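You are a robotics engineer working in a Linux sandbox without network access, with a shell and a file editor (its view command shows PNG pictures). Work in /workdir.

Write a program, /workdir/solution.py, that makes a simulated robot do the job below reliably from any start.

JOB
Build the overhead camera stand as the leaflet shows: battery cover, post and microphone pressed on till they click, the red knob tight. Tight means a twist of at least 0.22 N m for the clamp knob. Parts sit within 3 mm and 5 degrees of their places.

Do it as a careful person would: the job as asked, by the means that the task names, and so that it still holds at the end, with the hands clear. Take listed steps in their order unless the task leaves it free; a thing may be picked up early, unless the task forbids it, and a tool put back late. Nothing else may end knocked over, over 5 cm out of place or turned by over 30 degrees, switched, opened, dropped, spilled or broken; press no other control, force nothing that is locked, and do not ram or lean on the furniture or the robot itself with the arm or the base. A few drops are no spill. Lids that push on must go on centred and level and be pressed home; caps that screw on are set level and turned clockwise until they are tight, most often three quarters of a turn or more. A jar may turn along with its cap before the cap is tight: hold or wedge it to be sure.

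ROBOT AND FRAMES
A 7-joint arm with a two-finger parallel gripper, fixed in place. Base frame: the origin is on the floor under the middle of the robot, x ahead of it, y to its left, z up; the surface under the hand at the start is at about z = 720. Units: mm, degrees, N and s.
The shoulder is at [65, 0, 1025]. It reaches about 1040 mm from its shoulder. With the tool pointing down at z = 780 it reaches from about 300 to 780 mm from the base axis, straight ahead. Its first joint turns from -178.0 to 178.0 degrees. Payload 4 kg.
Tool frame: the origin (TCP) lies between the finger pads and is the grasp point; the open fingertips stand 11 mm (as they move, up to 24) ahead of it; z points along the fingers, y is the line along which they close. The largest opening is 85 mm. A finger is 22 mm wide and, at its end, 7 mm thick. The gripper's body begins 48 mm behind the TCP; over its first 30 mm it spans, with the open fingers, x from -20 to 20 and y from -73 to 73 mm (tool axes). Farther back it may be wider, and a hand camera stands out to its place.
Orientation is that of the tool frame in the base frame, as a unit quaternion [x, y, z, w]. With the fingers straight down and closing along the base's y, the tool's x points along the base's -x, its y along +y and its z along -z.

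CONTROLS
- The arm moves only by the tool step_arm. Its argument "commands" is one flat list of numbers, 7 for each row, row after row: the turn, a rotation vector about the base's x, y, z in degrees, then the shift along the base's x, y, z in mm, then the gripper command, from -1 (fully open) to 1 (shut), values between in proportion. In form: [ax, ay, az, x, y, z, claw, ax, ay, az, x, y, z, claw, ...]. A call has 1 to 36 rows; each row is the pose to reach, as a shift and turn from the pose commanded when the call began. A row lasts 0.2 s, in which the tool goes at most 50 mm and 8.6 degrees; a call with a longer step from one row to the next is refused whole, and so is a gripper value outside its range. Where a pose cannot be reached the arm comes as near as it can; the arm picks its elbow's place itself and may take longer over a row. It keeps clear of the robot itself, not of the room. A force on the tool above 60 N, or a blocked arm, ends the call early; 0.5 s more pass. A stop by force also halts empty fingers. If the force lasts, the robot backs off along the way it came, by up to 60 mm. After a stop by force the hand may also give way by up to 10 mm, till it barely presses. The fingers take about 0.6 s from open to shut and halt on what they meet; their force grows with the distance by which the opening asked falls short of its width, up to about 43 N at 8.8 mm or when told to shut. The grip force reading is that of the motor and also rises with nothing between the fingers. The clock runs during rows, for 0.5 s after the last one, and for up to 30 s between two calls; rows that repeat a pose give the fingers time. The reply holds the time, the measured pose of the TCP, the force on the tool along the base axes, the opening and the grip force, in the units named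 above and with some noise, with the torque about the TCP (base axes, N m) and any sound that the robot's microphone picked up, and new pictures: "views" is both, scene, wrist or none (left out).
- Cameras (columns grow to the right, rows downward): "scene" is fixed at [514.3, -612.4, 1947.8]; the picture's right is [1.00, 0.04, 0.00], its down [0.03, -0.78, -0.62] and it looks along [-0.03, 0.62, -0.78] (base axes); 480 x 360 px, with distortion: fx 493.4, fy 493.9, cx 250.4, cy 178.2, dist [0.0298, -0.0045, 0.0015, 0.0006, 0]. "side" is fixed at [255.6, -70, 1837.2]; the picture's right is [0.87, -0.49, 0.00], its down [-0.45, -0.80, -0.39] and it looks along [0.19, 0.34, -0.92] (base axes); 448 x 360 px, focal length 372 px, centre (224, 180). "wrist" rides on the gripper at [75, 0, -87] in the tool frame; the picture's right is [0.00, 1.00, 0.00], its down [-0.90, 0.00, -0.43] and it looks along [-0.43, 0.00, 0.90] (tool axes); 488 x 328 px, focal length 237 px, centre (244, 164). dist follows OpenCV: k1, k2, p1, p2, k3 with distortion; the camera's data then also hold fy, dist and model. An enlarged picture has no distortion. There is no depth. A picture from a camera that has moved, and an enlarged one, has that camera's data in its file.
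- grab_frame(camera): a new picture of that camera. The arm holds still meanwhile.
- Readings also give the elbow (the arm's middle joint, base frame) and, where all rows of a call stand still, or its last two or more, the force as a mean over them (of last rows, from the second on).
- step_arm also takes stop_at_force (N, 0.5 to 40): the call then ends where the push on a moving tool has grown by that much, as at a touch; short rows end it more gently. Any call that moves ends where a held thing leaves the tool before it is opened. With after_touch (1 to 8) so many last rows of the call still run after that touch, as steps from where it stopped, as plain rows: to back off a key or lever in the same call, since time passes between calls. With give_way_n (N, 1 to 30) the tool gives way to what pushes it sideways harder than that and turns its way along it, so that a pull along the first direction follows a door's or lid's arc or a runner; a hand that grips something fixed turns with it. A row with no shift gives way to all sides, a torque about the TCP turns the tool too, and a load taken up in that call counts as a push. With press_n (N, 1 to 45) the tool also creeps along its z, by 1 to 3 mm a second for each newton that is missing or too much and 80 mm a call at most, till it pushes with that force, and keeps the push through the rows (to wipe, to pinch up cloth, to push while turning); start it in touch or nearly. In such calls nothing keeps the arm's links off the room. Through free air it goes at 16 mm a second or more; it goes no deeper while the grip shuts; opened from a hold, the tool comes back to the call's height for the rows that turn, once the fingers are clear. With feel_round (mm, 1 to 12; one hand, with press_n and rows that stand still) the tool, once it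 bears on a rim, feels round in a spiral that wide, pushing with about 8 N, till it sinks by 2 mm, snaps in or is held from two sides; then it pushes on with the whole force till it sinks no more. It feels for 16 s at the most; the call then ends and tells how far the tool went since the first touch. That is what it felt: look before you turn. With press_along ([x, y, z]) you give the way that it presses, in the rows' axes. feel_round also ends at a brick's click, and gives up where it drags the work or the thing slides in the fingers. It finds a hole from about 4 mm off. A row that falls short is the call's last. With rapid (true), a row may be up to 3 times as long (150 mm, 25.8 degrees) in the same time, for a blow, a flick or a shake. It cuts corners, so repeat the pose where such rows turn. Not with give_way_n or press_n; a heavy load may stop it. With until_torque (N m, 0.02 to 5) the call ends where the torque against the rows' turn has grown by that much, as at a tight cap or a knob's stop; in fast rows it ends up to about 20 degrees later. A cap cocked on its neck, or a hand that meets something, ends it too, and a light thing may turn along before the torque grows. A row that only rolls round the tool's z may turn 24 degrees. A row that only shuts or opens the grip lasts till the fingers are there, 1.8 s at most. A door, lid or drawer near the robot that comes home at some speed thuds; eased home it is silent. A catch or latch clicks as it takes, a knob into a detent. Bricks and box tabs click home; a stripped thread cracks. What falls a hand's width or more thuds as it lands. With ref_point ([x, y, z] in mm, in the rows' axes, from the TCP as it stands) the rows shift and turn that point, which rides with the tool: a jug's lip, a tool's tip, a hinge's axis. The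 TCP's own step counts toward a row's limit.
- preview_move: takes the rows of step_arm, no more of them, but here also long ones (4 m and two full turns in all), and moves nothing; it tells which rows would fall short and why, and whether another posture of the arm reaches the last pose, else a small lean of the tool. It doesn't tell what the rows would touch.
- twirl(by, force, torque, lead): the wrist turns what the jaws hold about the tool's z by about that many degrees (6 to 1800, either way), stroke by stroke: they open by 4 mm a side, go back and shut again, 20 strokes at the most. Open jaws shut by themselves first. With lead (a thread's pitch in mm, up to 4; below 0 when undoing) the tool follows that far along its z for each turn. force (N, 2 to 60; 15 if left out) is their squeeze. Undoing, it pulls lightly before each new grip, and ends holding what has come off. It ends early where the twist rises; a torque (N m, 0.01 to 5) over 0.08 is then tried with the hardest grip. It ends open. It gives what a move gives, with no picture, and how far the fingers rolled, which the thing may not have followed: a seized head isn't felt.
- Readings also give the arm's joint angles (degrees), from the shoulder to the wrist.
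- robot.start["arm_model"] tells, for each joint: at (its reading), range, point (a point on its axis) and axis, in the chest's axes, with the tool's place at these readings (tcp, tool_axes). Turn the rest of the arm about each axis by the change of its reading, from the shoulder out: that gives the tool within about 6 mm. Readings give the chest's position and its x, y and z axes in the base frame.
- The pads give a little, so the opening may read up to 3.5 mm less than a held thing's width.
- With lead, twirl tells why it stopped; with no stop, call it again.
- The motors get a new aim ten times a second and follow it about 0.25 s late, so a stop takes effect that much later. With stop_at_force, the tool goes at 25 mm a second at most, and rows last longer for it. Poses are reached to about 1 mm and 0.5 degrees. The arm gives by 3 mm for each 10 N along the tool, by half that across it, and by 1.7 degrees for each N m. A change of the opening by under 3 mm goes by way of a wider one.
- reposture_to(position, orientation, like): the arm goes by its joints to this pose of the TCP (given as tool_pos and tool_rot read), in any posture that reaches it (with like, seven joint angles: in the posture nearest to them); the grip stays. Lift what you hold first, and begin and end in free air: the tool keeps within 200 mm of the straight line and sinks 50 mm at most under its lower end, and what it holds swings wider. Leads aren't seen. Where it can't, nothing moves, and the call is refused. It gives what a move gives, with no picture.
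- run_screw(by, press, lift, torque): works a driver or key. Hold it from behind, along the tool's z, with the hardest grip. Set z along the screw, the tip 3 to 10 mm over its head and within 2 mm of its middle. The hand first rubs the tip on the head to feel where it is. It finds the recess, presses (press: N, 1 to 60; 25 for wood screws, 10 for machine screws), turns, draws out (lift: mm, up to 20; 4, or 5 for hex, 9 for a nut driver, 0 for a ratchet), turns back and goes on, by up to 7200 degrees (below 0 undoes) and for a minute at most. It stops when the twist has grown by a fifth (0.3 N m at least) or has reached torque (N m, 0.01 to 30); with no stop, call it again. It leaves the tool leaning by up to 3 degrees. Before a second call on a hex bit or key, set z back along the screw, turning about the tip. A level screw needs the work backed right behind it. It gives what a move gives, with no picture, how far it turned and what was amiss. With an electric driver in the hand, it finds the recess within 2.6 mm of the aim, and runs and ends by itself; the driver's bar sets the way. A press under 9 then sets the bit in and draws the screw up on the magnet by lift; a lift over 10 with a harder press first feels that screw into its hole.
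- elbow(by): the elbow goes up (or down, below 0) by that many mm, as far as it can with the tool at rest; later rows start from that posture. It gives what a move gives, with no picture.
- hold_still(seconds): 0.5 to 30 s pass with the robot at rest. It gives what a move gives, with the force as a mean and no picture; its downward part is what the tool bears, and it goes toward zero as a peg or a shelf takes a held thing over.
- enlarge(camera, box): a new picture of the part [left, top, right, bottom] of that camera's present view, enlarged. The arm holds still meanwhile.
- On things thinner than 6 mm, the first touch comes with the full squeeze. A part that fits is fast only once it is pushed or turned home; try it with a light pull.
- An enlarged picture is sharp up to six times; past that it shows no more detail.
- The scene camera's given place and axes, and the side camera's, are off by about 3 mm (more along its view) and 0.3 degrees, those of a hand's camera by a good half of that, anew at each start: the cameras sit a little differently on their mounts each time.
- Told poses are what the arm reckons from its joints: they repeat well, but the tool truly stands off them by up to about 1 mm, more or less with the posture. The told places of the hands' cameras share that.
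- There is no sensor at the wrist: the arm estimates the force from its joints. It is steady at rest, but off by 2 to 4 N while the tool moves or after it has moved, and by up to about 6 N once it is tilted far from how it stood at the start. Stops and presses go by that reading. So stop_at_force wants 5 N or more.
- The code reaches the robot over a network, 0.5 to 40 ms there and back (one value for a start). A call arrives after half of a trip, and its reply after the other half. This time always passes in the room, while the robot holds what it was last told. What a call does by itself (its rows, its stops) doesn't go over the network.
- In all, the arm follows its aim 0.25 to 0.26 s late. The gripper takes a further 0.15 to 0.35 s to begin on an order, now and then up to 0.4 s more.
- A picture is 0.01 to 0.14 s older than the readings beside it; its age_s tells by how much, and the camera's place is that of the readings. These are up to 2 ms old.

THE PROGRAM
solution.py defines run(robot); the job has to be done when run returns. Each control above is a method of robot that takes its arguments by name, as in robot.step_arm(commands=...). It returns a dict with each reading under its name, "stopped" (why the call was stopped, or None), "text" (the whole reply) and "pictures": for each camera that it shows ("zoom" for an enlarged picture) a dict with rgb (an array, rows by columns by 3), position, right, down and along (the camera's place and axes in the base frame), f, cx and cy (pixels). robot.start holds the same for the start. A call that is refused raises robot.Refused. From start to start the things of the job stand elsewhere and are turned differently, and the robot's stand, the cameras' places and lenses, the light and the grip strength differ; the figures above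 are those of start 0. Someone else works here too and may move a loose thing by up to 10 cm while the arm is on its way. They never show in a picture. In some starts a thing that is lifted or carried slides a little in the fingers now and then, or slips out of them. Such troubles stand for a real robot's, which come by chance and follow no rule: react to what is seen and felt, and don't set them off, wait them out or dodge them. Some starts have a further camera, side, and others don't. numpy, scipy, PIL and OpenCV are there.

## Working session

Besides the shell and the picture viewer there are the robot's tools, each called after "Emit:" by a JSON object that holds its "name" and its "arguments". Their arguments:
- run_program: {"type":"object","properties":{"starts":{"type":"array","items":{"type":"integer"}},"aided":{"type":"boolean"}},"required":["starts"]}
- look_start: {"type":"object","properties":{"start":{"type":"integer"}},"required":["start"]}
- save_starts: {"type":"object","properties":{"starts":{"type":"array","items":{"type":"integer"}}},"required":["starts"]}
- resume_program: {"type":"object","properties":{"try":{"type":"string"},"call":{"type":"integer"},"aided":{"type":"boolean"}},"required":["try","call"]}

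Start 0 reads:
t: 0.0
tool_pos: [48.8, 456.3, 976.5]
tool_rot: [0.0, 1.0, -0.001, 0.0]
wrist_force: [0.0, 0.0, 0.0]
moment: [0.0, 0.0, 0.0]
width: 85.1
finger_force: 0.1
joint angles: [89.8, 23.7, -2.1, 89.6, 0.9, 66.8, 88.0]
elbow: [66.0, 169.0, 1410.0]
chest position: [0.1, -0.1, 1024.8]
chest axes: [[1.0, 0.0002, 0.0], [-0.0002, 1.0, 0.0], [0.0, 0.0, 1.0]]
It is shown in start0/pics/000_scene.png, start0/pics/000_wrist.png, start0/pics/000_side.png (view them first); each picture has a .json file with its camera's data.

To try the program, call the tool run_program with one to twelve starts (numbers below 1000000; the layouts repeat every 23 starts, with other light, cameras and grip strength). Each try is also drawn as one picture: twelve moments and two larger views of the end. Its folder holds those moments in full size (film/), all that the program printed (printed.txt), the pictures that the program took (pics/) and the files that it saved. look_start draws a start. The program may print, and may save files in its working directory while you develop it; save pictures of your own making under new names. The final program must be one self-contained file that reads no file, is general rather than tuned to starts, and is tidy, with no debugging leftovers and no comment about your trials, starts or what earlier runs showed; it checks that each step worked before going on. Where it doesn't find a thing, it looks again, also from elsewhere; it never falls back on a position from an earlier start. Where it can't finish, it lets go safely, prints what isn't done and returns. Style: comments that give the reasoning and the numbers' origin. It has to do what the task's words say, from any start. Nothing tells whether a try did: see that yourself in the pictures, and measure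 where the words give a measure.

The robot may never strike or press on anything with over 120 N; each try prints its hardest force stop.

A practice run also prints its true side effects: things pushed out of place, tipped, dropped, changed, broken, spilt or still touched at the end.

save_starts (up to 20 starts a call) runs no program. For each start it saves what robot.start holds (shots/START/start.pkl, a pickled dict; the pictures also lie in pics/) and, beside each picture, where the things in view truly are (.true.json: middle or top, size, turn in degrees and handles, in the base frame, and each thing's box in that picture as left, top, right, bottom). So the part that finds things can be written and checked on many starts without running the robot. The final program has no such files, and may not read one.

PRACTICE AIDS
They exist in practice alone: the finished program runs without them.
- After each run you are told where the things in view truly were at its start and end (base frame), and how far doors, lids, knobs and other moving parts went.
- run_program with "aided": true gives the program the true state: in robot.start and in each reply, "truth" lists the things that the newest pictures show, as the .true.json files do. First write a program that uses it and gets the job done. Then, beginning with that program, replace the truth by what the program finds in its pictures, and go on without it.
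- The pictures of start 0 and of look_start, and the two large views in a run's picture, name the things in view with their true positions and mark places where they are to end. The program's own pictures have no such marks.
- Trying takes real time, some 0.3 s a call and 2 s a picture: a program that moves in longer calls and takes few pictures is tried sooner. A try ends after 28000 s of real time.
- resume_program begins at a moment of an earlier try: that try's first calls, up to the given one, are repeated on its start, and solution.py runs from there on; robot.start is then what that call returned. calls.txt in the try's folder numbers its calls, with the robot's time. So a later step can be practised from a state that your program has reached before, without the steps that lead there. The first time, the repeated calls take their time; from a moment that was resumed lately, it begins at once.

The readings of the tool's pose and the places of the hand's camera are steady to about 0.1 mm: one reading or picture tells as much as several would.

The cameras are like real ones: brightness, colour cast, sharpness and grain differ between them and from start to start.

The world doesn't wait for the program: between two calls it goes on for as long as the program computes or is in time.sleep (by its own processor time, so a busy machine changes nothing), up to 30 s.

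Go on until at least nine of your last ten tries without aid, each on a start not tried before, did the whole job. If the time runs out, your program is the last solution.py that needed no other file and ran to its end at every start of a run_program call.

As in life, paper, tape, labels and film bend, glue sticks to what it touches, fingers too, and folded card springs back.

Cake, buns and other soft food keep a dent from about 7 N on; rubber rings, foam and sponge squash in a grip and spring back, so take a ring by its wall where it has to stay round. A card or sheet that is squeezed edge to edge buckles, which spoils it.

```bash
cd /workdir; ls -laR . | head -50; cat start0/pics/*.json; nproc; free -g; python3 -c "import cv2, scipy, numpy; print(cv2.__version__, scipy.__version__, numpy.__version__)"; pip list 2>/dev/null
```

```text
.:
total 16
drwxr-xr-x  4 agent agent 4096 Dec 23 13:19 .
drwxr-xr-x 22 root  root  4096 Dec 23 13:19 ..
drwxr-xr-x  2 agent agent 4096 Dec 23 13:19 pics
drwxr-xr-x  3 agent agent 4096 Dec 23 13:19 start0

./pics:
total 8
drwxr-xr-x 2 agent agent 4096 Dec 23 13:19 .
drwxr-xr-x 4 agent agent 4096 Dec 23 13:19 ..

./start0:
total 12
drwxr-xr-x 3 agent agent 4096 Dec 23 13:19 .
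drwxr-xr-x 4 agent agent 4096 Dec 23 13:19 ..
drwxr-xr-x 2 agent agent 4096 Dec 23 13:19 pics

./start0/pics:
total 708
drwxr-xr-x 2 agent agent   4096 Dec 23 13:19 .
drwxr-xr-x 3 agent agent   4096 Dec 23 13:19 ..
-rw-r--r-- 1 agent agent    274 Jan  1  1970 000_scene.json
-rw-r--r-- 1 agent agent 260434 Jan  1  1970 000_scene.png
-rw-r--r-- 1 agent agent    195 Jan  1  1970 000_side.json
-rw-r--r-- 1 agent agent 236054 Jan  1  1970 000_side.png
-rw-r--r-- 1 agent agent    192 Jan  1  1970 000_wrist.json
-rw-r--r-- 1 agent agent 204277 Jan  1  1970 000_wrist.png
{"position": [514.3, -612.4, 1947.8], "right": [0.9992, 0.0407, 0.0], "down": [0.0319, -0.7829, -0.6213], "along": [-0.0253, 0.6208, -0.7836], "f": 493.4, "cx": 250.4, "cy": 178.2, "fy": 493.9, "dist": [0.0298, -0.0045, 0.0015, 0.0006, 0], "model": "radial", "age_s": 0.078}{"position": [255.6, -70.0, 1837.2], "right": [0.8696, -0.4938, 0.0], "down": [-0.4545, -0.8003, -0.3912], "along": [0.1932, 0.3401, -0.9203], "f": 372.5, "cx": 224.0, "cy": 180.0, "age_s": 0.08}{"position": [-26.4, 456.5, 1064.1], "right": [0.0005, 1.0, -0.0031], "down": [0.9034, 0.0009, 0.429], "along": [0.429, -0.0031, -0.9034], "f": 237.1, "cx": 244.0, "cy": 164.0, "age_s": 0.032}2
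               total        used        free      shared  buff/cache   available
Mem:               3           0           3           0           0           3
Swap:              0           0           0
4.12.0 1.16.1 2.3.5
```

View /workdir/start0/pics/000_scene.png

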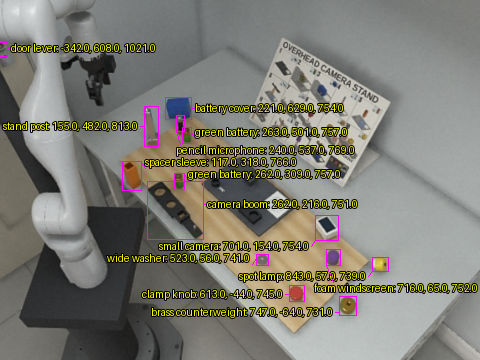

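View /workdir/start0/pics/000_wrist.png

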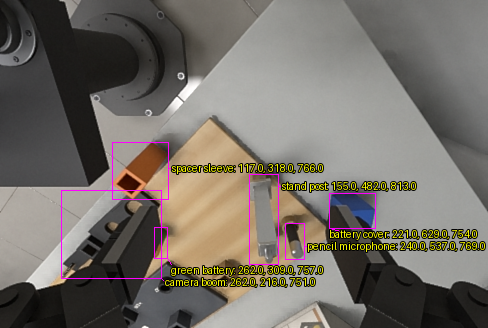

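View /workdir/start0/pics/000_side.png

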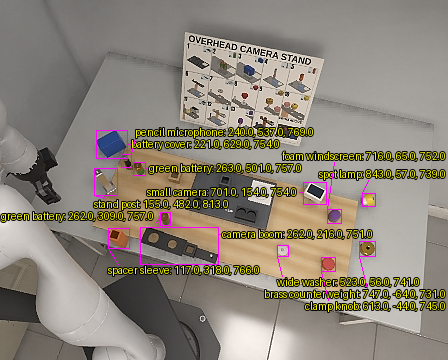

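Emit:
{"name": "save_starts", "arguments": {"starts": [0,1,2,3,4,5,6,7]}}

```text
shots/0: start.pkl, pics/000_scene.true.json, pics/000_wrist.true.json, pics/000_side.true.json
shots/1: start.pkl, pics/000_scene.true.json, pics/000_wrist.true.json, pics/000_side.true.json
shots/2: start.pkl, pics/000_scene.true.json, pics/000_wrist.true.json, pics/000_side.true.json
shots/3: start.pkl, pics/000_scene.true.json, pics/000_wrist.true.json, pics/000_side.true.json
shots/4: start.pkl, pics/000_scene.true.json, pics/000_wrist.true.json, pics/000_side.true.json
shots/5: start.pkl, pics/000_scene.true.json, pics/000_wrist.true.json, pics/000_side.true.json
shots/6: start.pkl, pics/000_scene.true.json, pics/000_wrist.true.json, pics/000_side.true.json
shots/7: start.pkl, pics/000_scene.true.json, pics/000_wrist.true.json, pics/000_side.true.json
```

```bash
cd /workdir; ls -R shots | head -40; cat shots/0/pics/*scene.true.json; python3 -c "
import pickle
d=pickle.load(open('shots/0/start.pkl','rb'))
for k,v in d.items():
    if k!='pictures': print(k,v)
for k,v in d['pictures'].items(): print(k,{a:(b if a!='rgb' else b.shape) for a,b in v.items()})
"
```

```text
shots:
0
1
2
3
4
5
6
7

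shots/0:
pics
start.pkl

shots/0/pics:
000_scene.json
000_scene.png
000_scene.true.json
000_side.json
000_side.png
000_side.true.json
000_wrist.json
000_wrist.png
000_wrist.true.json

shots/1:
pics
start.pkl

shots/1/pics:
000_scene.json
000_scene.png
000_scene.true.json
000_side.json
000_side.png
000_side.true.json
000_wrist.json
000_wrist.png
000_wrist.true.json

{"time_s": 0.0, "things": [{"name": "green battery", "centre": [263.0, 501.0, 757.0], "size": [26.0, 26.0, 50.0], "yaw": -74.0, "tilt": 0, "foot_top_z": [732.0, 782.0], "box": [182, 127, 191, 143]}, {"name": "green battery", "centre": [262.0, 309.0, 757.0], "size": [26.0, 26.0, 50.0], "yaw": 146.0, "tilt": 0, "foot_top_z": [732.0, 782.0], "box": [174, 173, 184, 189]}, {"name": "spacer sleeve", "centre": [117.0, 318.0, 766.0], "size": [31.0, 31.0, 92.0], "yaw": -135.0, "tilt": 0, "foot_top_z": [720.0, 812.0], "box": [122, 161, 141, 190]}, {"name": "camera boom", "centre": [262.0, 216.0, 751.0], "size": [234.0, 50.0, 38.0], "yaw": 132.0, "tilt": 0, "foot_top_z": [732.0, 770.0], "box": [147, 181, 203, 239]}, {"name": "wide washer", "centre": [523.0, 56.0, 741.0], "size": [32.0, 32.0, 3.0], "yaw": -45.0, "tilt": 0, "foot_top_z": [740.0, 743.0], "box": [256, 254, 268, 265]}, {"name": "brass counterweight", "centre": [747.0, -64.0, 731.0], "size": [40.0, 40.0, 22.0], "yaw": -22.0, "tilt": 0, "foot_top_z": [720.0, 742.0], "box": [339, 296, 356, 315]}, {"name": "spot lamp", "centre": [843.0, 57.0, 739.0], "size": [38.0, 38.0, 32.0], "yaw": 82.0, "tilt": 60, "foot_top_z": [708.0, 769.0], "box": [372, 257, 388, 271]}, {"name": "small camera", "centre": [701.0, 154.0, 754.0], "size": [58.0, 42.0, 44.0], "yaw": 120.0, "tilt": 0, "foot_top_z": [732.0, 776.0], "box": [315, 215, 338, 240]}, {"name": "foam windscreen", "centre":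 [716.0, 65.0, 752.0], "size": [34.0, 34.0, 40.0], "yaw": 0.0, "tilt": 0, "foot_top_z": [732.0, 772.0], "box": [326, 249, 340, 265]}, {"name": "battery cover", "centre": [221.0, 629.0, 754.0], "size": [73.0, 42.0, 56.0], "yaw": 0.0, "tilt": 9, "foot_top_z": [720.0, 788.0], "box": [165, 97, 191, 119]}, {"name": "stand post", "centre": [155.0, 482.0, 813.0], "size": [32.0, 32.0, 163.0], "yaw": 6.0, "tilt": 0, "foot_top_z": [732.0, 895.0], "box": [144, 106, 158, 146]}, {"name": "clamp knob", "centre": [613.0, -44.0, 745.0], "size": [38.0, 38.0, 26.0], "yaw": 71.0, "tilt": 0, "foot_top_z": [732.0, 758.0], "box": [289, 285, 304, 301]}, {"name": "pencil microphone", "centre": [240.0, 537.0, 769.0], "size": [18.0, 18.0, 75.0], "yaw": -45.0, "tilt": 0, "foot_top_z": [732.0, 807.0], "box": [176, 115, 184, 131]}, {"name": "door lever", "centre": [-342.0, 608.0, 1021.0], "handles": [[-308.0, 532.0, 1022.0]], "moves": "turns", "axis": [0.71, -0.71, 0.0], "pivot": [-300.0, 622.0, 1020.0], "now": -0.0, "shut_open": [0.0, 40.0], "box": [-2, 42, 7, 56]}]}stopped None
text t: 0.0
tool_pos: [48.8, 456.3, 976.5]
tool_rot: [0.0, 1.0, -0.001, 0.0]
wrist_force: [0.0, 0.0, 0.0]
moment: [0.0, 0.0, 0.0]
width: 85.1
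finger_force: 0.1
joint angles: [89.8, 23.7, -2.1, 89.6, 0.9, 66.8, 88.0]
elbow: [66.0, 169.0, 1410.0]
chest position: [0.1, -0.1, 1024.8]
chest axes: [[1.0, 0.0002, 0.0], [-0.0002, 1.0, 0.0], [0.0, 0.0, 1.0]]
t 0.0
tool_pos [48.8, 456.3, 976.5]
tool_rot [0.0, 1.0, -0.001, 0.0]
wrist_force [0.0, 0.0, 0.0]
moment [0.0, 0.0, 0.0]
width 85.1
finger_force 0.1
joint angles [89.8, 23.7, -2.1, 89.6, 0.9, 66.8, 88.0]
elbow [66.0, 169.0, 1410.0]
chest position [0.1, -0.1, 1024.8]
chest axes [[1.0, 0.0002, 0.0], [-0.0002, 1.0, 0.0], [0.0, 0.0, 1.0]]
arm_model {'at': [89.75, 23.71, -2.11, 89.61, 0.91, 66.84, 87.98], 'range': [[-175.0, 175.0], [-126.0, 126.0], [-175.0, 175.0], [2.0, 145.0], [-175.0, 175.0], [-117.0, 117.0], [-175.0, 175.0]], 'point': [[60.0, 0.0, -128.4], [65.4, 0.0, 0.0], [72.1, 84.5, 192.6], [66.1, 168.9, 385.3], [52.9, 360.0, 303.0], [49.2, 457.3, 261.1], [49.0, 456.9, 93.6]], 'axis': [[0.0, 0.0, 1.0], [-1.0, 0.0043, 0.0], [-0.0017, -0.4021, -0.9156], [-0.9995, -0.0294, 0.0148], [0.0328, -0.9178, 0.3956], [-0.9994, -0.0357, 0.0002], [0.0001, 0.0024, 1.0]], 'slides': [False, False, False, False, False, False, False], 'tcp': [49.0, 456.5, -48.4], 'tool_axes': [[-1.0, -0.0003, 0.0001], [-0.0003, 1.0, -0.0024], [-0.0001, -0.0024, -1.0]]}
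scene {'position': array([ 514.3, -612.4, 1947.8]), 'right': array([0.9992, 0.0407, 0.    ]), 'down': array([ 0.0319, -0.7829, -0.6213]), 'along': array([-0.0253,  0.6208, -0.7836]), 'f': 493.4, 'cx': 250.4, 'cy': 178.2, 'fy': 493.9, 'dist': array([ 0.0298, -0.0045,  0.0015,  0.0006,  0.    ]), 'model': 'radial', 'age_s': 0.078, 'rgb': (360, 480, 3)}
wrist {'position': array([ -26.4,  456.5, 1064.1]), 'right': array([ 5.0e-04,  1.0e+00, -3.1e-03]), 'down': array([9.034e-01, 9.000e-04, 4.290e-01]), 'along': array([ 0.429 , -0.0031, -0.9034]), 'f': 237.1, 'cx': 244.0, 'cy': 164.0, 'age_s': 0.032, 'rgb': (328, 488, 3)}
side {'position': array([ 255.6,  -70. , 1837.2]), 'right': array([ 0.8696, -0.4938,  0.    ]), 'down': array([-0.4545, -0.8003, -0.3912]), 'along': array([ 0.1932,  0.3401, -0.9203]), 'f': 372.5, 'cx': 224.0, 'cy': 180.0, 'age_s': 0.08, 'rgb': (360, 448, 3)}
```

```bash
cd /workdir; cat > solution.py <<'E'
def run(robot):
    def z(cam, box):
        r = robot.enlarge(camera=cam, box=box)
        p = r['pictures']['zoom']
        print({k:(v if k!='rgb' else v.shape) for k,v in p.items()})
        print(r['text'])
    z('side',[175,25,330,150])
    for y in (45,75,105):
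        for x in (180,225,265):
            z('side',[x,y,x+60,y+48])
    z('side',[180,160,290,240])
    z('side',[85,120,165,200])
    z('side',[100,200,230,270])
    z('side',[270,175,385,280])
    z('scene',[200,160,300,240])
    z('scene',[130,90,210,150])
    z('scene',[115,155,215,245])
    z('scene',[245,240,320,310])
    z('scene',[305,205,395,280])
E
```

```text
(no output)
```

Emit:
{"name": "run_program", "arguments": {"starts": [0]}}

```text
start 0: the program ran to its end; ended at 0 s after 19 calls; force stops 0; side effects: none; picture: runs/002_start0/film.png
truly, at the start (base frame, mm): green battery middle [263.0, 501.0, 757.0], turned -74.0 degrees; green battery middle [262.0, 309.0, 757.0], turned 146.0 degrees; spacer sleeve middle [117.0, 318.0, 766.0], turned -135.0 degrees; camera boom middle [262.0, 216.0, 751.0], turned 132.0 degrees; wide washer middle [523.0, 56.0, 741.0], turned -45.0 degrees; brass counterweight middle [747.0, -64.0, 731.0], turned -22.0 degrees; spot lamp middle [843.0, 57.0, 739.0], turned 82.0 degrees; small camera middle [701.0, 154.0, 754.0], turned 120.0 degrees; foam windscreen middle [716.0, 65.0, 752.0], turned 0.0 degrees; battery cover middle [221.0, 629.0, 754.0], turned 0.0 degrees; stand post middle [155.0, 482.0, 813.0], turned 6.0 degrees; clamp knob middle [613.0, -44.0, 745.0], turned 71.0 degrees; pencil microphone middle [240.0, 537.0, 769.0], turned -45.0 degrees; door lever middle [-342.0, 608.0, 1021.0], turned to -0.0 degrees (shut 0.0, open 40.0)
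truly, at the end (base frame, mm): green battery middle [263.0, 501.0, 757.0], turned -74.0 degrees; green battery middle [262.0, 309.0, 757.0], turned 146.0 degrees; spacer sleeve middle [117.0, 318.0, 766.0], turned -135.0 degrees; camera boom middle [262.0, 216.0, 751.0], turned 132.0 degrees; wide washer middle [523.0, 56.0, 741.0], turned -45.0 degrees; brass counterweight middle [747.0, -64.0, 731.0], turned -22.0 degrees; spot lamp middle [843.0, 57.0, 739.0], turned 82.0 degrees; small camera middle [701.0, 154.0, 754.0], turned 120.0 degrees; foam windscreen middle [716.0, 65.0, 752.0], turned 0.0 degrees; battery cover middle [221.0, 629.0, 754.0], turned 0.0 degrees; stand post middle [155.0, 482.0, 813.0], turned 6.0 degrees; clamp knob middle [613.0, -44.0, 745.0], turned 71.0 degrees; pencil microphone middle [240.0, 537.0, 769.0], turned -45.0 degrees; door lever middle [-342.0, 608.0, 1021.0], turned to -0.0 degrees (shut 0.0, open 40.0)
truly, parts that move: door lever turns from 0 (shut) to 40 (open) degrees: -0 at the start, -0 to -0 on the way, -0 at the end
: 98.5, 'age_s': 0.114, 'rgb': (360, 448, 3)}
4.07 times; it has an f, cx and cy of its own
{'position': array([ 255.6,  -70. , 1837.2]), 'right': array([ 0.8696, -0.4938,  0.    ]), 'down': array([-0.4545, -0.8003, -0.3912]), 'along': array([ 0.1932,  0.3401, -0.9203]), 'f': 1676.3, 'cx': 669.5, 'cy': 270.0, 'age_s': 0.057, 'rgb': (360, 448, 3)}
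4.50 times; it has an f, cx and cy of its own
{'position': array([ 255.6,  -70. , 1837.2]), 'right': array([ 0.8696, -0.4938,  0.    ]), 'down': array([-0.4545, -0.8003, -0.3912]), 'along': array([ 0.1932,  0.3401, -0.9203]), 'f': 1283.7, 'cx': 427.3, 'cy': -9.5, 'age_s': 0.057, 'rgb': (360, 448, 3)}
3.45 times; it has an f, cx and cy of its own
{'position': array([ 255.6,  -70. , 1837.2]), 'right': array([ 0.8696, -0.4938,  0.    ]), 'down': array([-0.4545, -0.8003, -0.3912]), 'along': array([ 0.1932,  0.3401, -0.9203]), 'f': 1277.2, 'cx': -130.9, 'cy': 17.1, 'age_s': 0.067, 'rgb': (360, 448, 3)}
3.43 times; it has an f, cx and cy of its own
{'position': array([ 514.3, -612.4, 1947.8]), 'right': array([0.9992, 0.0407, 0.    ]), 'down': array([ 0.0319, -0.7829, -0.6213]), 'along': array([-0.0253,  0.6208, -0.7836]), 'f': 2213.8, 'cx': 241.6, 'cy': 81.4, 'age_s': 0.065, 'rgb': (358, 480, 3)}
4.49 times; it has an f, cx and cy of its own
{'position': array([ 514.3, -612.4, 1947.8]), 'right': array([0.9992, 0.0407, 0.    ]), 'down': array([ 0.0319, -0.7829, -0.6213]), 'along': array([-0.0253,  0.6208, -0.7836]), 'f': 2949.8, 'cx': 719.9, 'cy': 526.8, 'age_s': 0.075, 'rgb': (358, 480, 3)}
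5.98 times; it has an f, cx and cy of its own
{'position': array([ 514.3, -612.4, 1947.8]), 'right': array([0.9992, 0.0407, 0.    ]), 'down': array([ 0.0319, -0.7829, -0.6213]), 'along': array([-0.0253,  0.6208, -0.7836]), 'f': 1969.3, 'cx': 580.1, 'cy': 92.4, 'age_s': 0.075, 'rgb': (358, 480, 3)}
3.99 times; it has an f, cx and cy of its own
{'position': array([ 514.3, -612.4, 1947.8]), 'right': array([0.9992, 0.0407, 0.    ]), 'down': array([ 0.0319, -0.7829, -0.6213]), 'along': array([-0.0253,  0.6208, -0.7836]), 'f': 2540.0, 'cx': 75.1, 'cy': -317.3, 'age_s': 0.085, 'rgb': (358, 480, 3)}
5.15 times; it has an f, cx and cy of its own
{'position': array([ 514.3, -612.4, 1947.8]), 'right': array([0.9992, 0.0407, 0.    ]), 'down': array([ 0.0319, -0.7829, -0.6213]), 'along': array([-0.0253,  0.6208, -0.7836]), 'f': 2364.4, 'cx': -235.9, 'cy': -127.5, 'age_s': 0.105, 'rgb': (358, 480, 3)}
4.79 times; it has an f, cx and cy of its own
```

```bash
cd /workdir; ls runs/002_start0 runs/002_start0/*/; cat runs/002_start0/calls.txt | head -5
```

```text
runs/002_start0:
calls.txt
film
film.png
pics
printed.txt
solution.py

runs/002_start0/film/:
00_0s.png
01_0s.png
02_0s.png
03_0s.png
04_0s.png
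05_0s.png
06_0s.png
07_0s.png
08_0s.png
09_0s.png
10_0s.png
11_0s.png

runs/002_start0/pics/:
000_scene.json
000_scene.png
000_side.json
000_side.png
000_wrist.json
000_wrist.png
001_zoom.json
001_zoom.png
002_zoom.json
002_zoom.png
003_zoom.json
003_zoom.png
004_zoom.json
004_zoom.png
005_zoom.json
005_zoom.png
006_zoom.json
006_zoom.png
007_zoom.json
007_zoom.png
008_zoom.json
008_zoom.png
009_zoom.json
009_zoom.png
010_zoom.json
010_zoom.png
011_zoom.json
011_zoom.png
012_zoom.json
012_zoom.png
013_zoom.json
013_zoom.png
014_zoom.json
014_zoom.png
015_zoom.json
015_zoom.png
016_zoom.json
016_zoom.png
017_zoom.json
017_zoom.png
018_zoom.json
018_zoom.png
019_zoom.json
019_zoom.png
1 0.0 s enlarge
2 0.0 s enlarge
3 0.0 s enlarge
4 0.0 s enlarge
5 0.1 s enlarge
```

View /workdir/runs/002_start0/film.png

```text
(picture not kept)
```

```bash
cd /workdir; mkdir -p tmp; cat > mont.py <<'E'
import sys, cv2, numpy as np
def mont(files, out, cols=3, scale=1.0, label=True):
    ims=[cv2.imread(f) if isinstance(f,str) else f for f in files]
    ims=[cv2.resize(i,None,fx=scale,fy=scale,interpolation=cv2.INTER_CUBIC if scale>1 else cv2.INTER_AREA) for i in ims]
    h=max(i.shape[0] for i in ims); w=max(i.shape[1] for i in ims)
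    rows=(len(ims)+cols-1)//cols
    M=np.zeros((rows*h,cols*w,3),np.uint8)
    for k,i in enumerate(ims):
        i=i.copy()
        if label and isinstance(files[k],str): cv2.putText(i,'/'.join(files[k].split('/')[-3::2])[:-4],(3,12),0,0.4,(0,255,255),1)
        M[k//cols*h:k//cols*h+i.shape[0],k%cols*w:k%cols*w+i.shape[1]]=i
    cv2.imwrite(out,M)
if __name__=='__main__':
    mont(sys.argv[4:],sys.argv[1],int(sys.argv[2]),float(sys.argv[3]))
E
P=runs/002_start0/pics; python3 mont.py tmp/a.png 3 1.2 $P/00[2-9]_zoom.png $P/010_zoom.png;  python3 mont.py tmp/b.png 3 1.1 $P/01[1-9]_zoom.png; python3 mont.py tmp/c.png 1 2.5 $P/001_zoom.png
```

```text
(no output)
```

View /workdir/tmp/a.png

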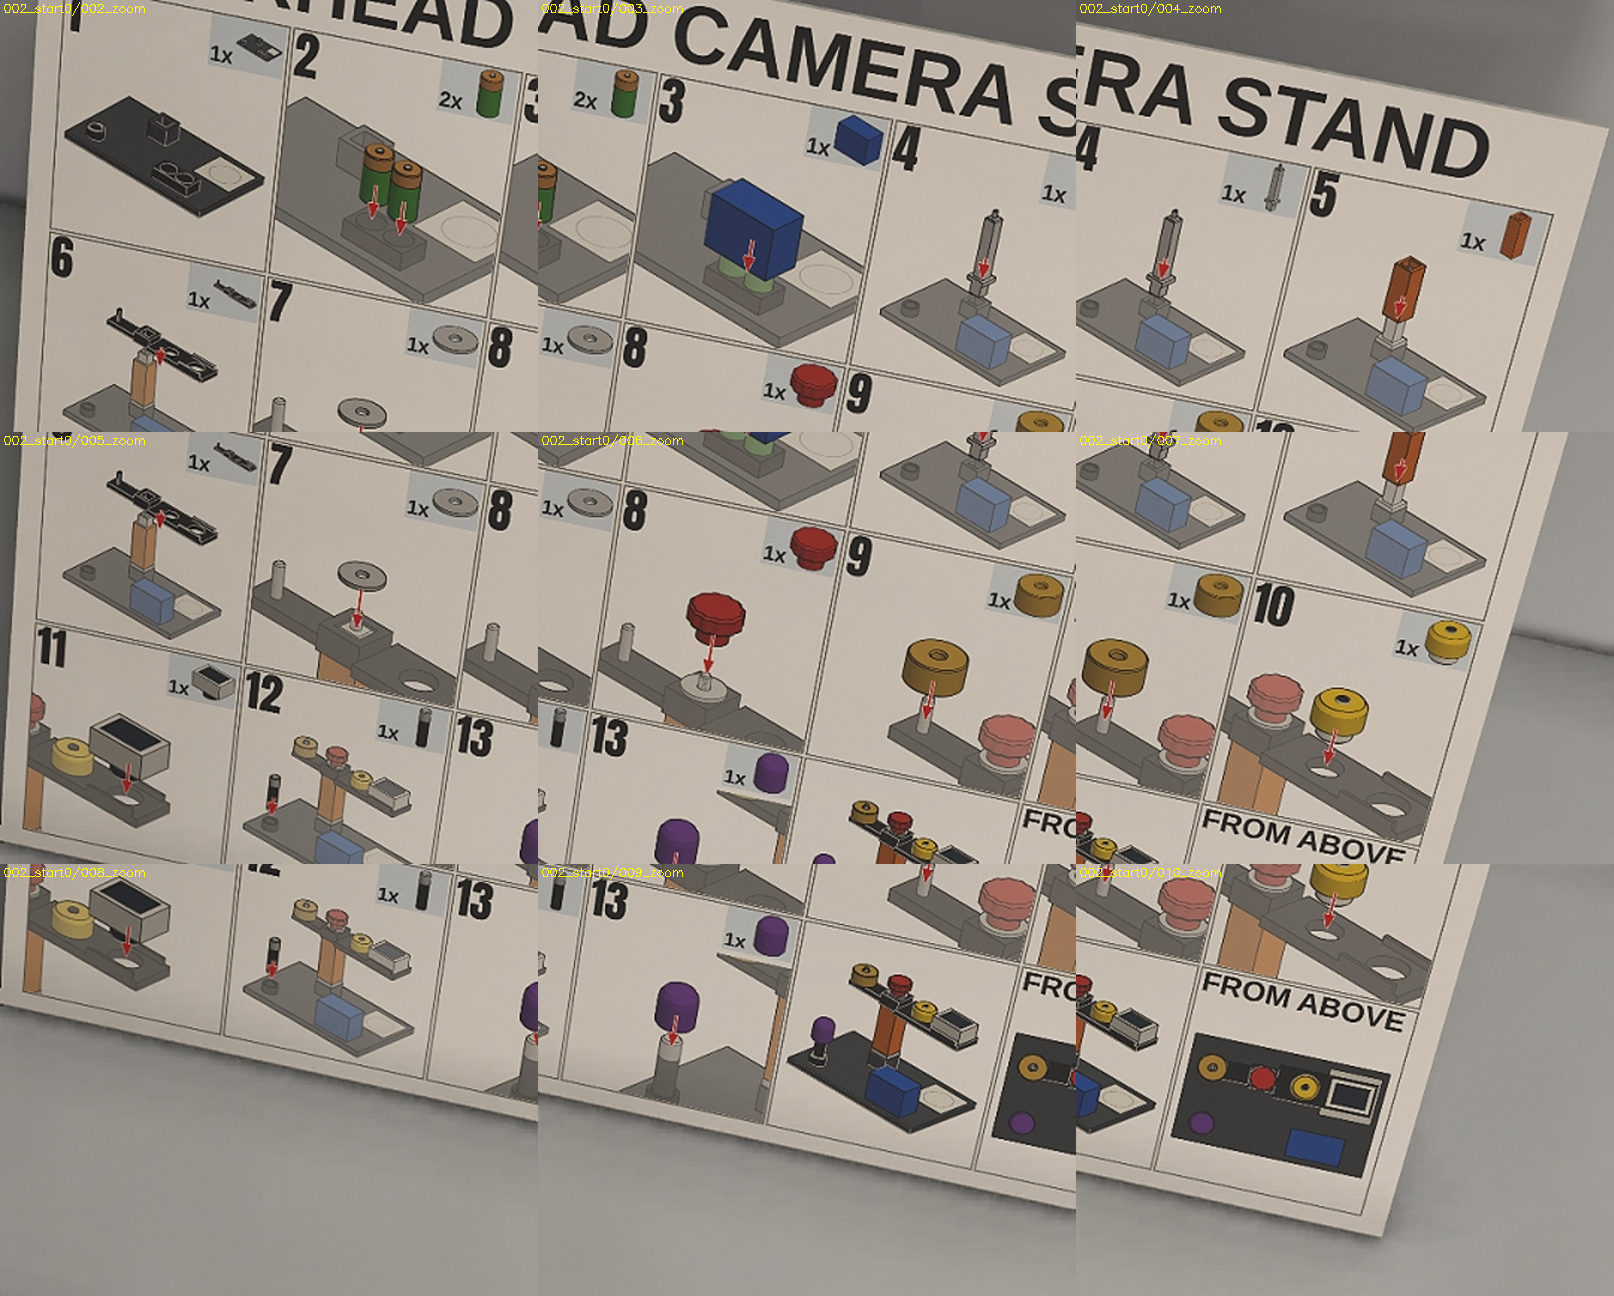

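View /workdir/tmp/b.png

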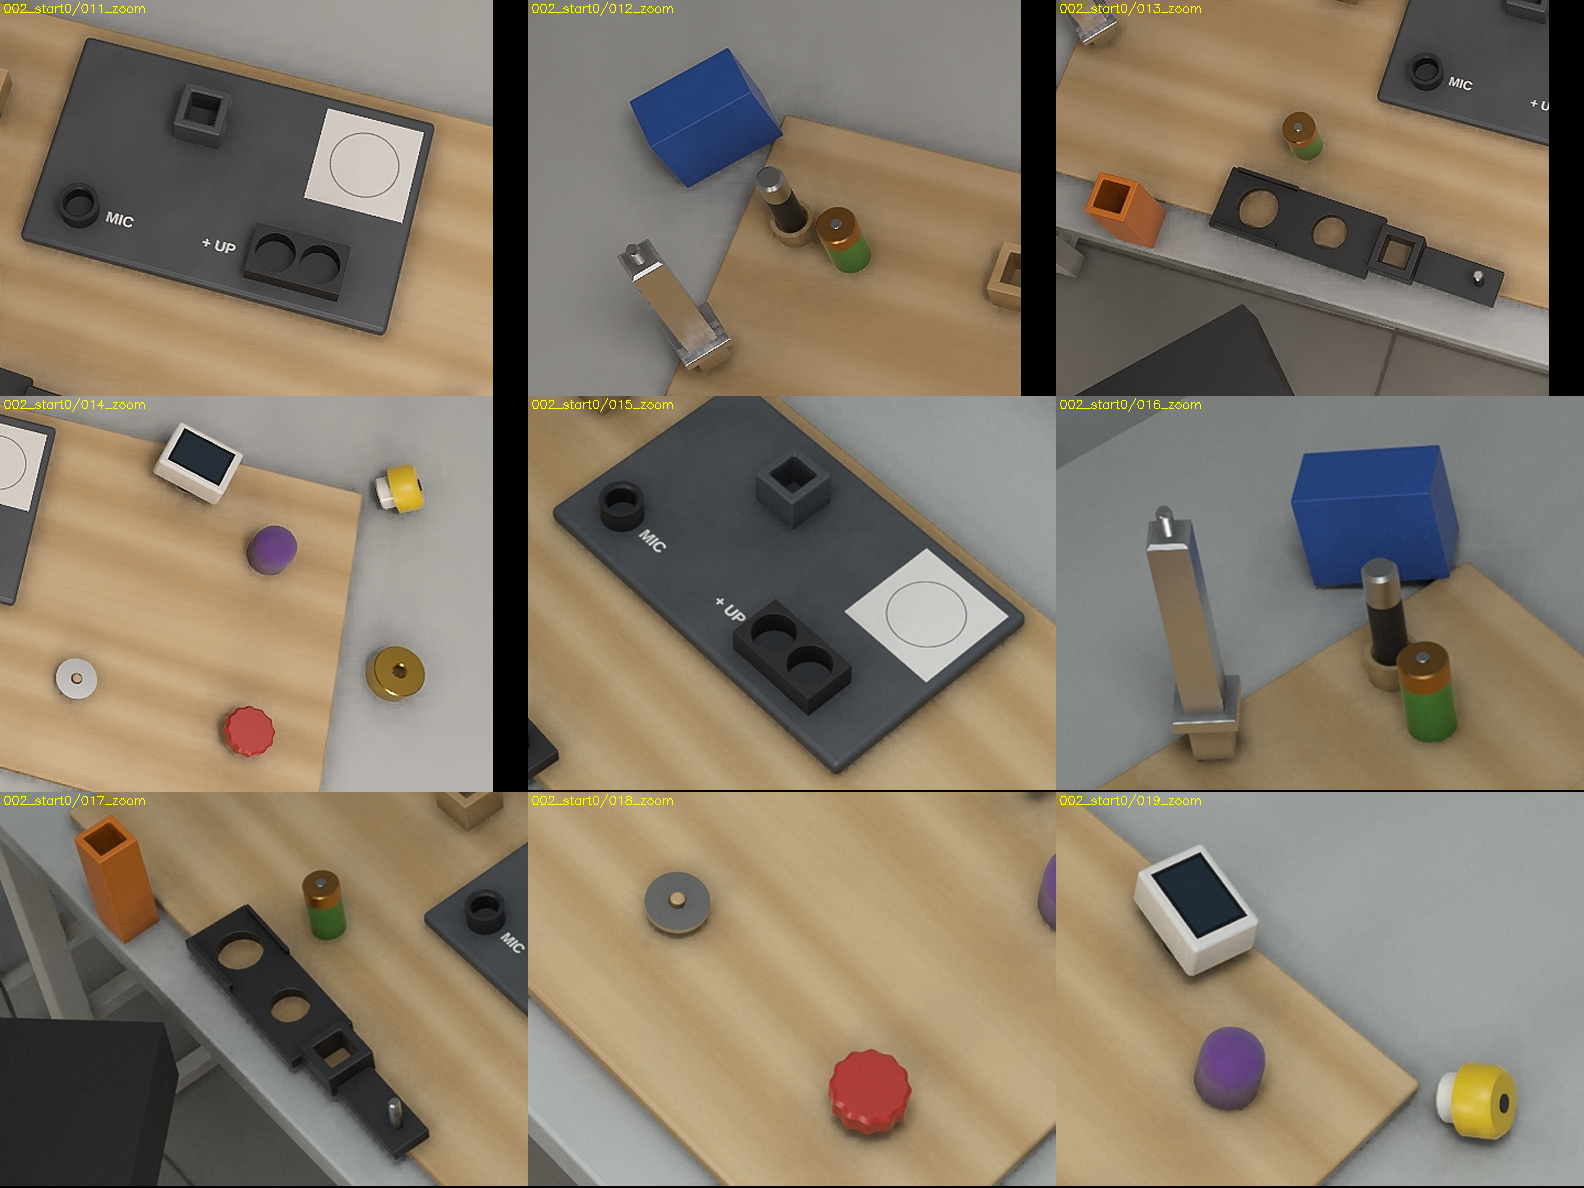

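```bash
cd /workdir; python3 mont.py tmp/a.png 3 1.1 shots/[0-7]/pics/000_scene.png; python3 mont.py tmp/b.png 3 1.1 shots/[0-7]/pics/000_side.png; cat > lst.py <<'E'
import json,glob,pickle,sys
for s in sys.argv[1:]:
    d=pickle.load(open(f'shots/{s}/start.pkl','rb'))
    print('==',s,d['tool_pos'],d['tool_rot'],d['joint angles'],d['chest position'],{k:(v['position'].tolist(),v['f']) for k,v in d['pictures'].items()})
    T={}
    for f in glob.glob(f'shots/{s}/pics/*.true.json'):
        for t in json.load(open(f))['things']: T[(t['name'],tuple(t['centre']))]=t
    print('; '.join(f"{k[0].split()[-1]} {[int(x) for x in t['centre']]} y{t.get('yaw'):.0f}"+(f" TILT{t['tilt']}" if t['tilt'] else '') for k,t in sorted(T.items()) if 'size' in t))
    print({k[0].split()[-1]:[int(x) for x in t['size']] for k,t in sorted(T.items()) if 'size' in t})
E
python3 lst.py 0 1 2 3 4 5 6 7
```

```text
== 0 [48.8, 456.3, 976.5] [0.0, 1.0, -0.001, 0.0] [89.8, 23.7, -2.1, 89.6, 0.9, 66.8, 88.0] [0.1, -0.1, 1024.8] {'scene': ([514.3, -612.4, 1947.8], 493.4), 'wrist': ([-26.4, 456.5, 1064.1], 237.1), 'side': ([255.6, -70.0, 1837.2], 372.5)}
cover [221, 629, 754] y0 TILT9; counterweight [747, -64, 731] y-22; boom [262, 216, 751] y132; knob [613, -44, 745] y71; windscreen [716, 65, 752] y0; battery [262, 309, 757] y146; battery [263, 501, 757] y-74; microphone [240, 537, 769] y-45; camera [701, 154, 754] y120; sleeve [117, 318, 766] y-135; lamp [843, 57, 739] y82 TILT60; post [155, 482, 813] y6; washer [523, 56, 741] y-45
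{'cover': [73, 42, 56], 'counterweight': [40, 40, 22], 'boom': [234, 50, 38], 'knob': [38, 38, 26], 'windscreen': [34, 34, 40], 'battery': [26, 26, 50], 'microphone': [18, 18, 75], 'camera': [58, 42, 44], 'sleeve': [31, 31, 92], 'lamp': [38, 38, 32], 'post': [32, 32, 163], 'washer': [32, 32, 3]}
== 1 [19.0, 452.3, 1080.2] [0.0, 1.0, 0.0, 0.0] [96.0, 19.6, 1.5, 76.2, -0.5, 84.2, 85.5] [0.1, 0.1, 1024.8] {'scene': ([571.5, -537.2, 1783.4], 493.4), 'wrist': ([-55.6, 452.1, 1168.2], 237.1), 'side': ([193.9, 122.9, 1801.2], 355.4)}
cover [177, 549, 760] y156; counterweight [679, 162, 743] y-46; boom [287, 355, 751] y131; knob [611, 222, 745] y115; windscreen [679, 270, 752] y-105; battery [135, 745, 733] y-132 TILT90; battery [216, 284, 745] y-168; microphone [169, 678, 769] y-45; camera [518, 66, 754] y6; sleeve [129, 452, 778] y149; lamp [732, 212, 748] y54; post [100, 605, 813] y-168; washer [452, 197, 741] y-45
{'cover': [73, 42, 56], 'counterweight': [40, 40, 22], 'boom': [234, 50, 38], 'knob': [38, 38, 26], 'windscreen': [34, 34, 40], 'battery': [26, 26, 50], 'microphone': [18, 18, 75], 'camera': [58, 42, 44], 'sleeve': [31, 31, 92], 'lamp': [38, 38, 32], 'post': [32, 32, 163], 'washer': [32, 32, 3]}
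== 2 [273.1, 369.3, 1030.9] [0.0, 1.0, 0.0, 0.0] [57.6, 17.2, -3.0, 88.8, 0.9, 74.0, 119.2] [0.0, 0.0, 1024.8] {'scene': ([228.0, -476.2, 1656.0], 363.4), 'wrist': ([198.4, 369.0, 1119.1], 237.1), 'side': ([595.3, 138.0, 1904.9], 350.2)}
cover [538, 498, 741] y1 TILT90; counterweight [622, -246, 743] y-104; boom [464, 234, 751] y0; knob [401, -182, 745] y-134; windscreen [544, -348, 740] y30; battery [539, 398, 757] y-34; battery [698, 205, 745] y-44; microphone [599, 410, 769] y-90; camera [650, -167, 754] y2; sleeve [412, 373, 778] y-122; lamp [750, -307, 736] y145 TILT180; post [622, 551, 733] y96 TILT93; washer [459, -130, 741] y-90
{'cover': [73, 42, 56], 'counterweight': [40, 40, 22], 'boom': [234, 50, 38], 'knob': [38, 38, 26], 'windscreen': [34, 34, 40], 'battery': [26, 26, 50], 'microphone': [18, 18, 75], 'camera': [58, 42, 44], 'sleeve': [31, 31, 92], 'lamp': [38, 38, 32], 'post': [32, 32, 163], 'washer': [32, 32, 3]}
== 3 [453.6, 70.6, 1068.4] [0.001, 1.0, 0.0, 0.0] [-33.8, 23.7, -64.9, 86.6, 21.5, 83.4, 148.2] [0.1, 0.0, 1024.6] {'scene': ([764.6, -226.2, 1689.1], 362.7), 'wrist': ([378.3, 71.1, 1156.3], 237.1), 'side': ([137.2, -48.3, 2206.5], 486.3)}
cover [107, 511, 754] y0 TILT10; counterweight [795, 65, 743] y139; boom [170, 312, 751] y132; board [438, 240, 740] y-45; base [477, 279, 752] y-45; knob [697, -81, 736] y109 TILT61; windscreen [544, -53, 752] y68; battery [288, 566, 757] y98; battery [322, 199, 757] y-2; microphone [240, 537, 769] y-45; camera [351, 125, 754] y84; sleeve [329, 525, 778] y-98; lamp [764, -18, 736] y82; post [131, 624, 733] y135 TILT93; washer [523, 56, 741] y-45
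{'cover': [73, 42, 56], 'counterweight': [40, 40, 22], 'boom': [234, 50, 38], 'board': [780, 300, 40], 'base': [260, 160, 40], 'knob': [38, 38, 26], 'windscreen': [34, 34, 40], 'battery': [26, 26, 50], 'microphone': [18, 18, 75], 'camera': [58, 42, 44], 'sleeve': [31, 31, 92], 'lamp': [38, 38, 32], 'post': [32, 32, 163], 'washer': [32, 32, 3]}
== 4 [448.1, 101.5, 1079.7] [-0.001, 1.0, 0.001, -0.002] [-30.7, 25.4, -69.1, 84.5, 23.5, 86.3, 142.0] [0.0, -0.1, 1024.8] {'scene': ([-297.8, 320.4, 1520.7], 425.8), 'wrist': ([373.1, 101.3, 1167.9], 237.1), 'side': ([107.8, -89.3, 2158.3], 494.5)}
cover [322, 448, 760] y154; counterweight [624, -105, 743] y68; boom [431, 128, 751] y129; board [473, 204, 740] y-45; base [512, 243, 752] y-45; knob [786, -78, 733] y-82; windscreen [766, 122, 752] y22; battery [136, 491, 745] y-40; battery [421, 432, 757] y124; microphone [275, 501, 769] y-45; camera [738, -10, 754] y-36; sleeve [355, 349, 778] y-149; lamp [627, 33, 748] y56; post [275, 240, 813] y-58; washer [558, 21, 741] y-45
{'cover': [73, 42, 56], 'counterweight': [40, 40, 22], 'boom': [234, 50, 38], 'board': [780, 300, 40], 'base': [260, 160, 40], 'knob': [38, 38, 26], 'windscreen': [34, 34, 40], 'battery': [26, 26, 50], 'microphone': [18, 18, 75], 'camera': [58, 42, 44], 'sleeve': [31, 31, 92], 'lamp': [38, 38, 32], 'post': [32, 32, 163], 'washer': [32, 32, 3]}
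== 5 [20.9, 459.5, 1030.3] [0.001, 1.0, 0.0, 0.0] [94.5, 21.8, -0.3, 82.2, 0.1, 76.1, 85.1] [0.0, 0.1, 1024.8] {'scene': ([464.4, -242.2, 1622.1], 370.3), 'wrist': ([-53.9, 459.7, 1118.4], 237.1), 'side': ([159.0, 308.2, 1831.3], 374.4)}
cover [337, 661, 755] y87 TILT11; counterweight [479, 69, 743] y105; boom [305, 315, 751] y-45; knob [699, 285, 733] y29; windscreen [736, 144, 736] y-131 TILT90; battery [42, 508, 757] y151; battery [130, 464, 757] y19; microphone [169, 678, 769] y-45; camera [590, 255, 754] y-168; sleeve [177, 593, 778] y-131; lamp [595, 115, 748] y179; post [88, 719, 801] y124; washer [452, 197, 741] y-45
{'cover': [73, 42, 56], 'counterweight': [40, 40, 22], 'boom': [234, 50, 38], 'knob': [38, 38, 26], 'windscreen': [34, 34, 40], 'battery': [26, 26, 50], 'microphone': [18, 18, 75], 'camera': [58, 42, 44], 'sleeve': [31, 31, 92], 'lamp': [38, 38, 32], 'post': [32, 32, 163], 'washer': [32, 32, 3]}
== 6 [151.9, 452.7, 986.1] [0.0, 1.0, 0.001, 0.0] [76.1, 23.8, -3.3, 87.6, 1.4, 68.6, 100.4] [-0.1, 0.2, 1024.7] {'scene': ([600.1, -508.6, 1397.3], 364.0), 'wrist': ([76.7, 453.1, 1074.1], 237.1), 'side': ([7.7, 283.4, 2172.1], 433.4)}
cover [320, 677, 755] y-128 TILT11; counterweight [700, 256, 743] y57; boom [316, 227, 751] y-48; board [438, 311, 740] y-45; base [477, 349, 752] y-45; knob [645, 119, 745] y95; windscreen [428, 84, 740] y-39; battery [115, 422, 757] y177; battery [385, 574, 757] y-115; microphone [240, 607, 769] y-45; camera [675, -56, 742] y-44; sleeve [53, 587, 736] y56 TILT90; lamp [727, 106, 748] y42; post [339, 301, 813] y-157; washer [523, 127, 741] y-45
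{'cover': [73, 42, 56], 'counterweight': [40, 40, 22], 'boom': [234, 50, 38], 'board': [780, 300, 40], 'base': [260, 160, 40], 'knob': [38, 38, 26], 'windscreen': [34, 34, 40], 'battery': [26, 26, 50], 'microphone': [18, 18, 75], 'camera': [58, 42, 44], 'sleeve': [31, 31, 92], 'lamp': [38, 38, 32], 'post': [32, 32, 163], 'washer': [32, 32, 3]}
== 7 [248.9, 386.4, 1037.7] [0.0, 1.0, 0.0, 0.0] [62.3, 17.5, -2.0, 87.1, 0.6, 75.4, 115.6] [0.0, 0.0, 1025.0] {'scene': ([512.6, -387.7, 1568.0], 481.6), 'wrist': ([173.6, 386.1, 1125.9], 237.1), 'side': ([-3.2, 222.6, 2178.6], 439.7)}
cover [62, 497, 760] y137; counterweight [358, 150, 731] y-149; boom [341, 280, 751] y-45; board [402, 346, 740] y-45; base [441, 385, 752] y-45; knob [646, 280, 745] y-19; windscreen [711, 228, 752] y27; battery [120, 387, 745] y116; battery [177, 327, 745] y-98; microphone [204, 643, 769] y-45; camera [485, 72, 754] y64; sleeve [203, 554, 778] y116; lamp [750, 114, 736] y60; post [53, 610, 801] y-136; washer [487, 162, 741] y-45
{'cover': [73, 42, 56], 'counterweight': [40, 40, 22], 'boom': [234, 50, 38], 'board': [780, 300, 40], 'base': [260, 160, 40], 'knob': [38, 38, 26], 'windscreen': [34, 34, 40], 'battery': [26, 26, 50], 'microphone': [18, 18, 75], 'camera': [58, 42, 44], 'sleeve': [31, 31, 92], 'lamp': [38, 38, 32], 'post': [32, 32, 163], 'washer': [32, 32, 3]}
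```

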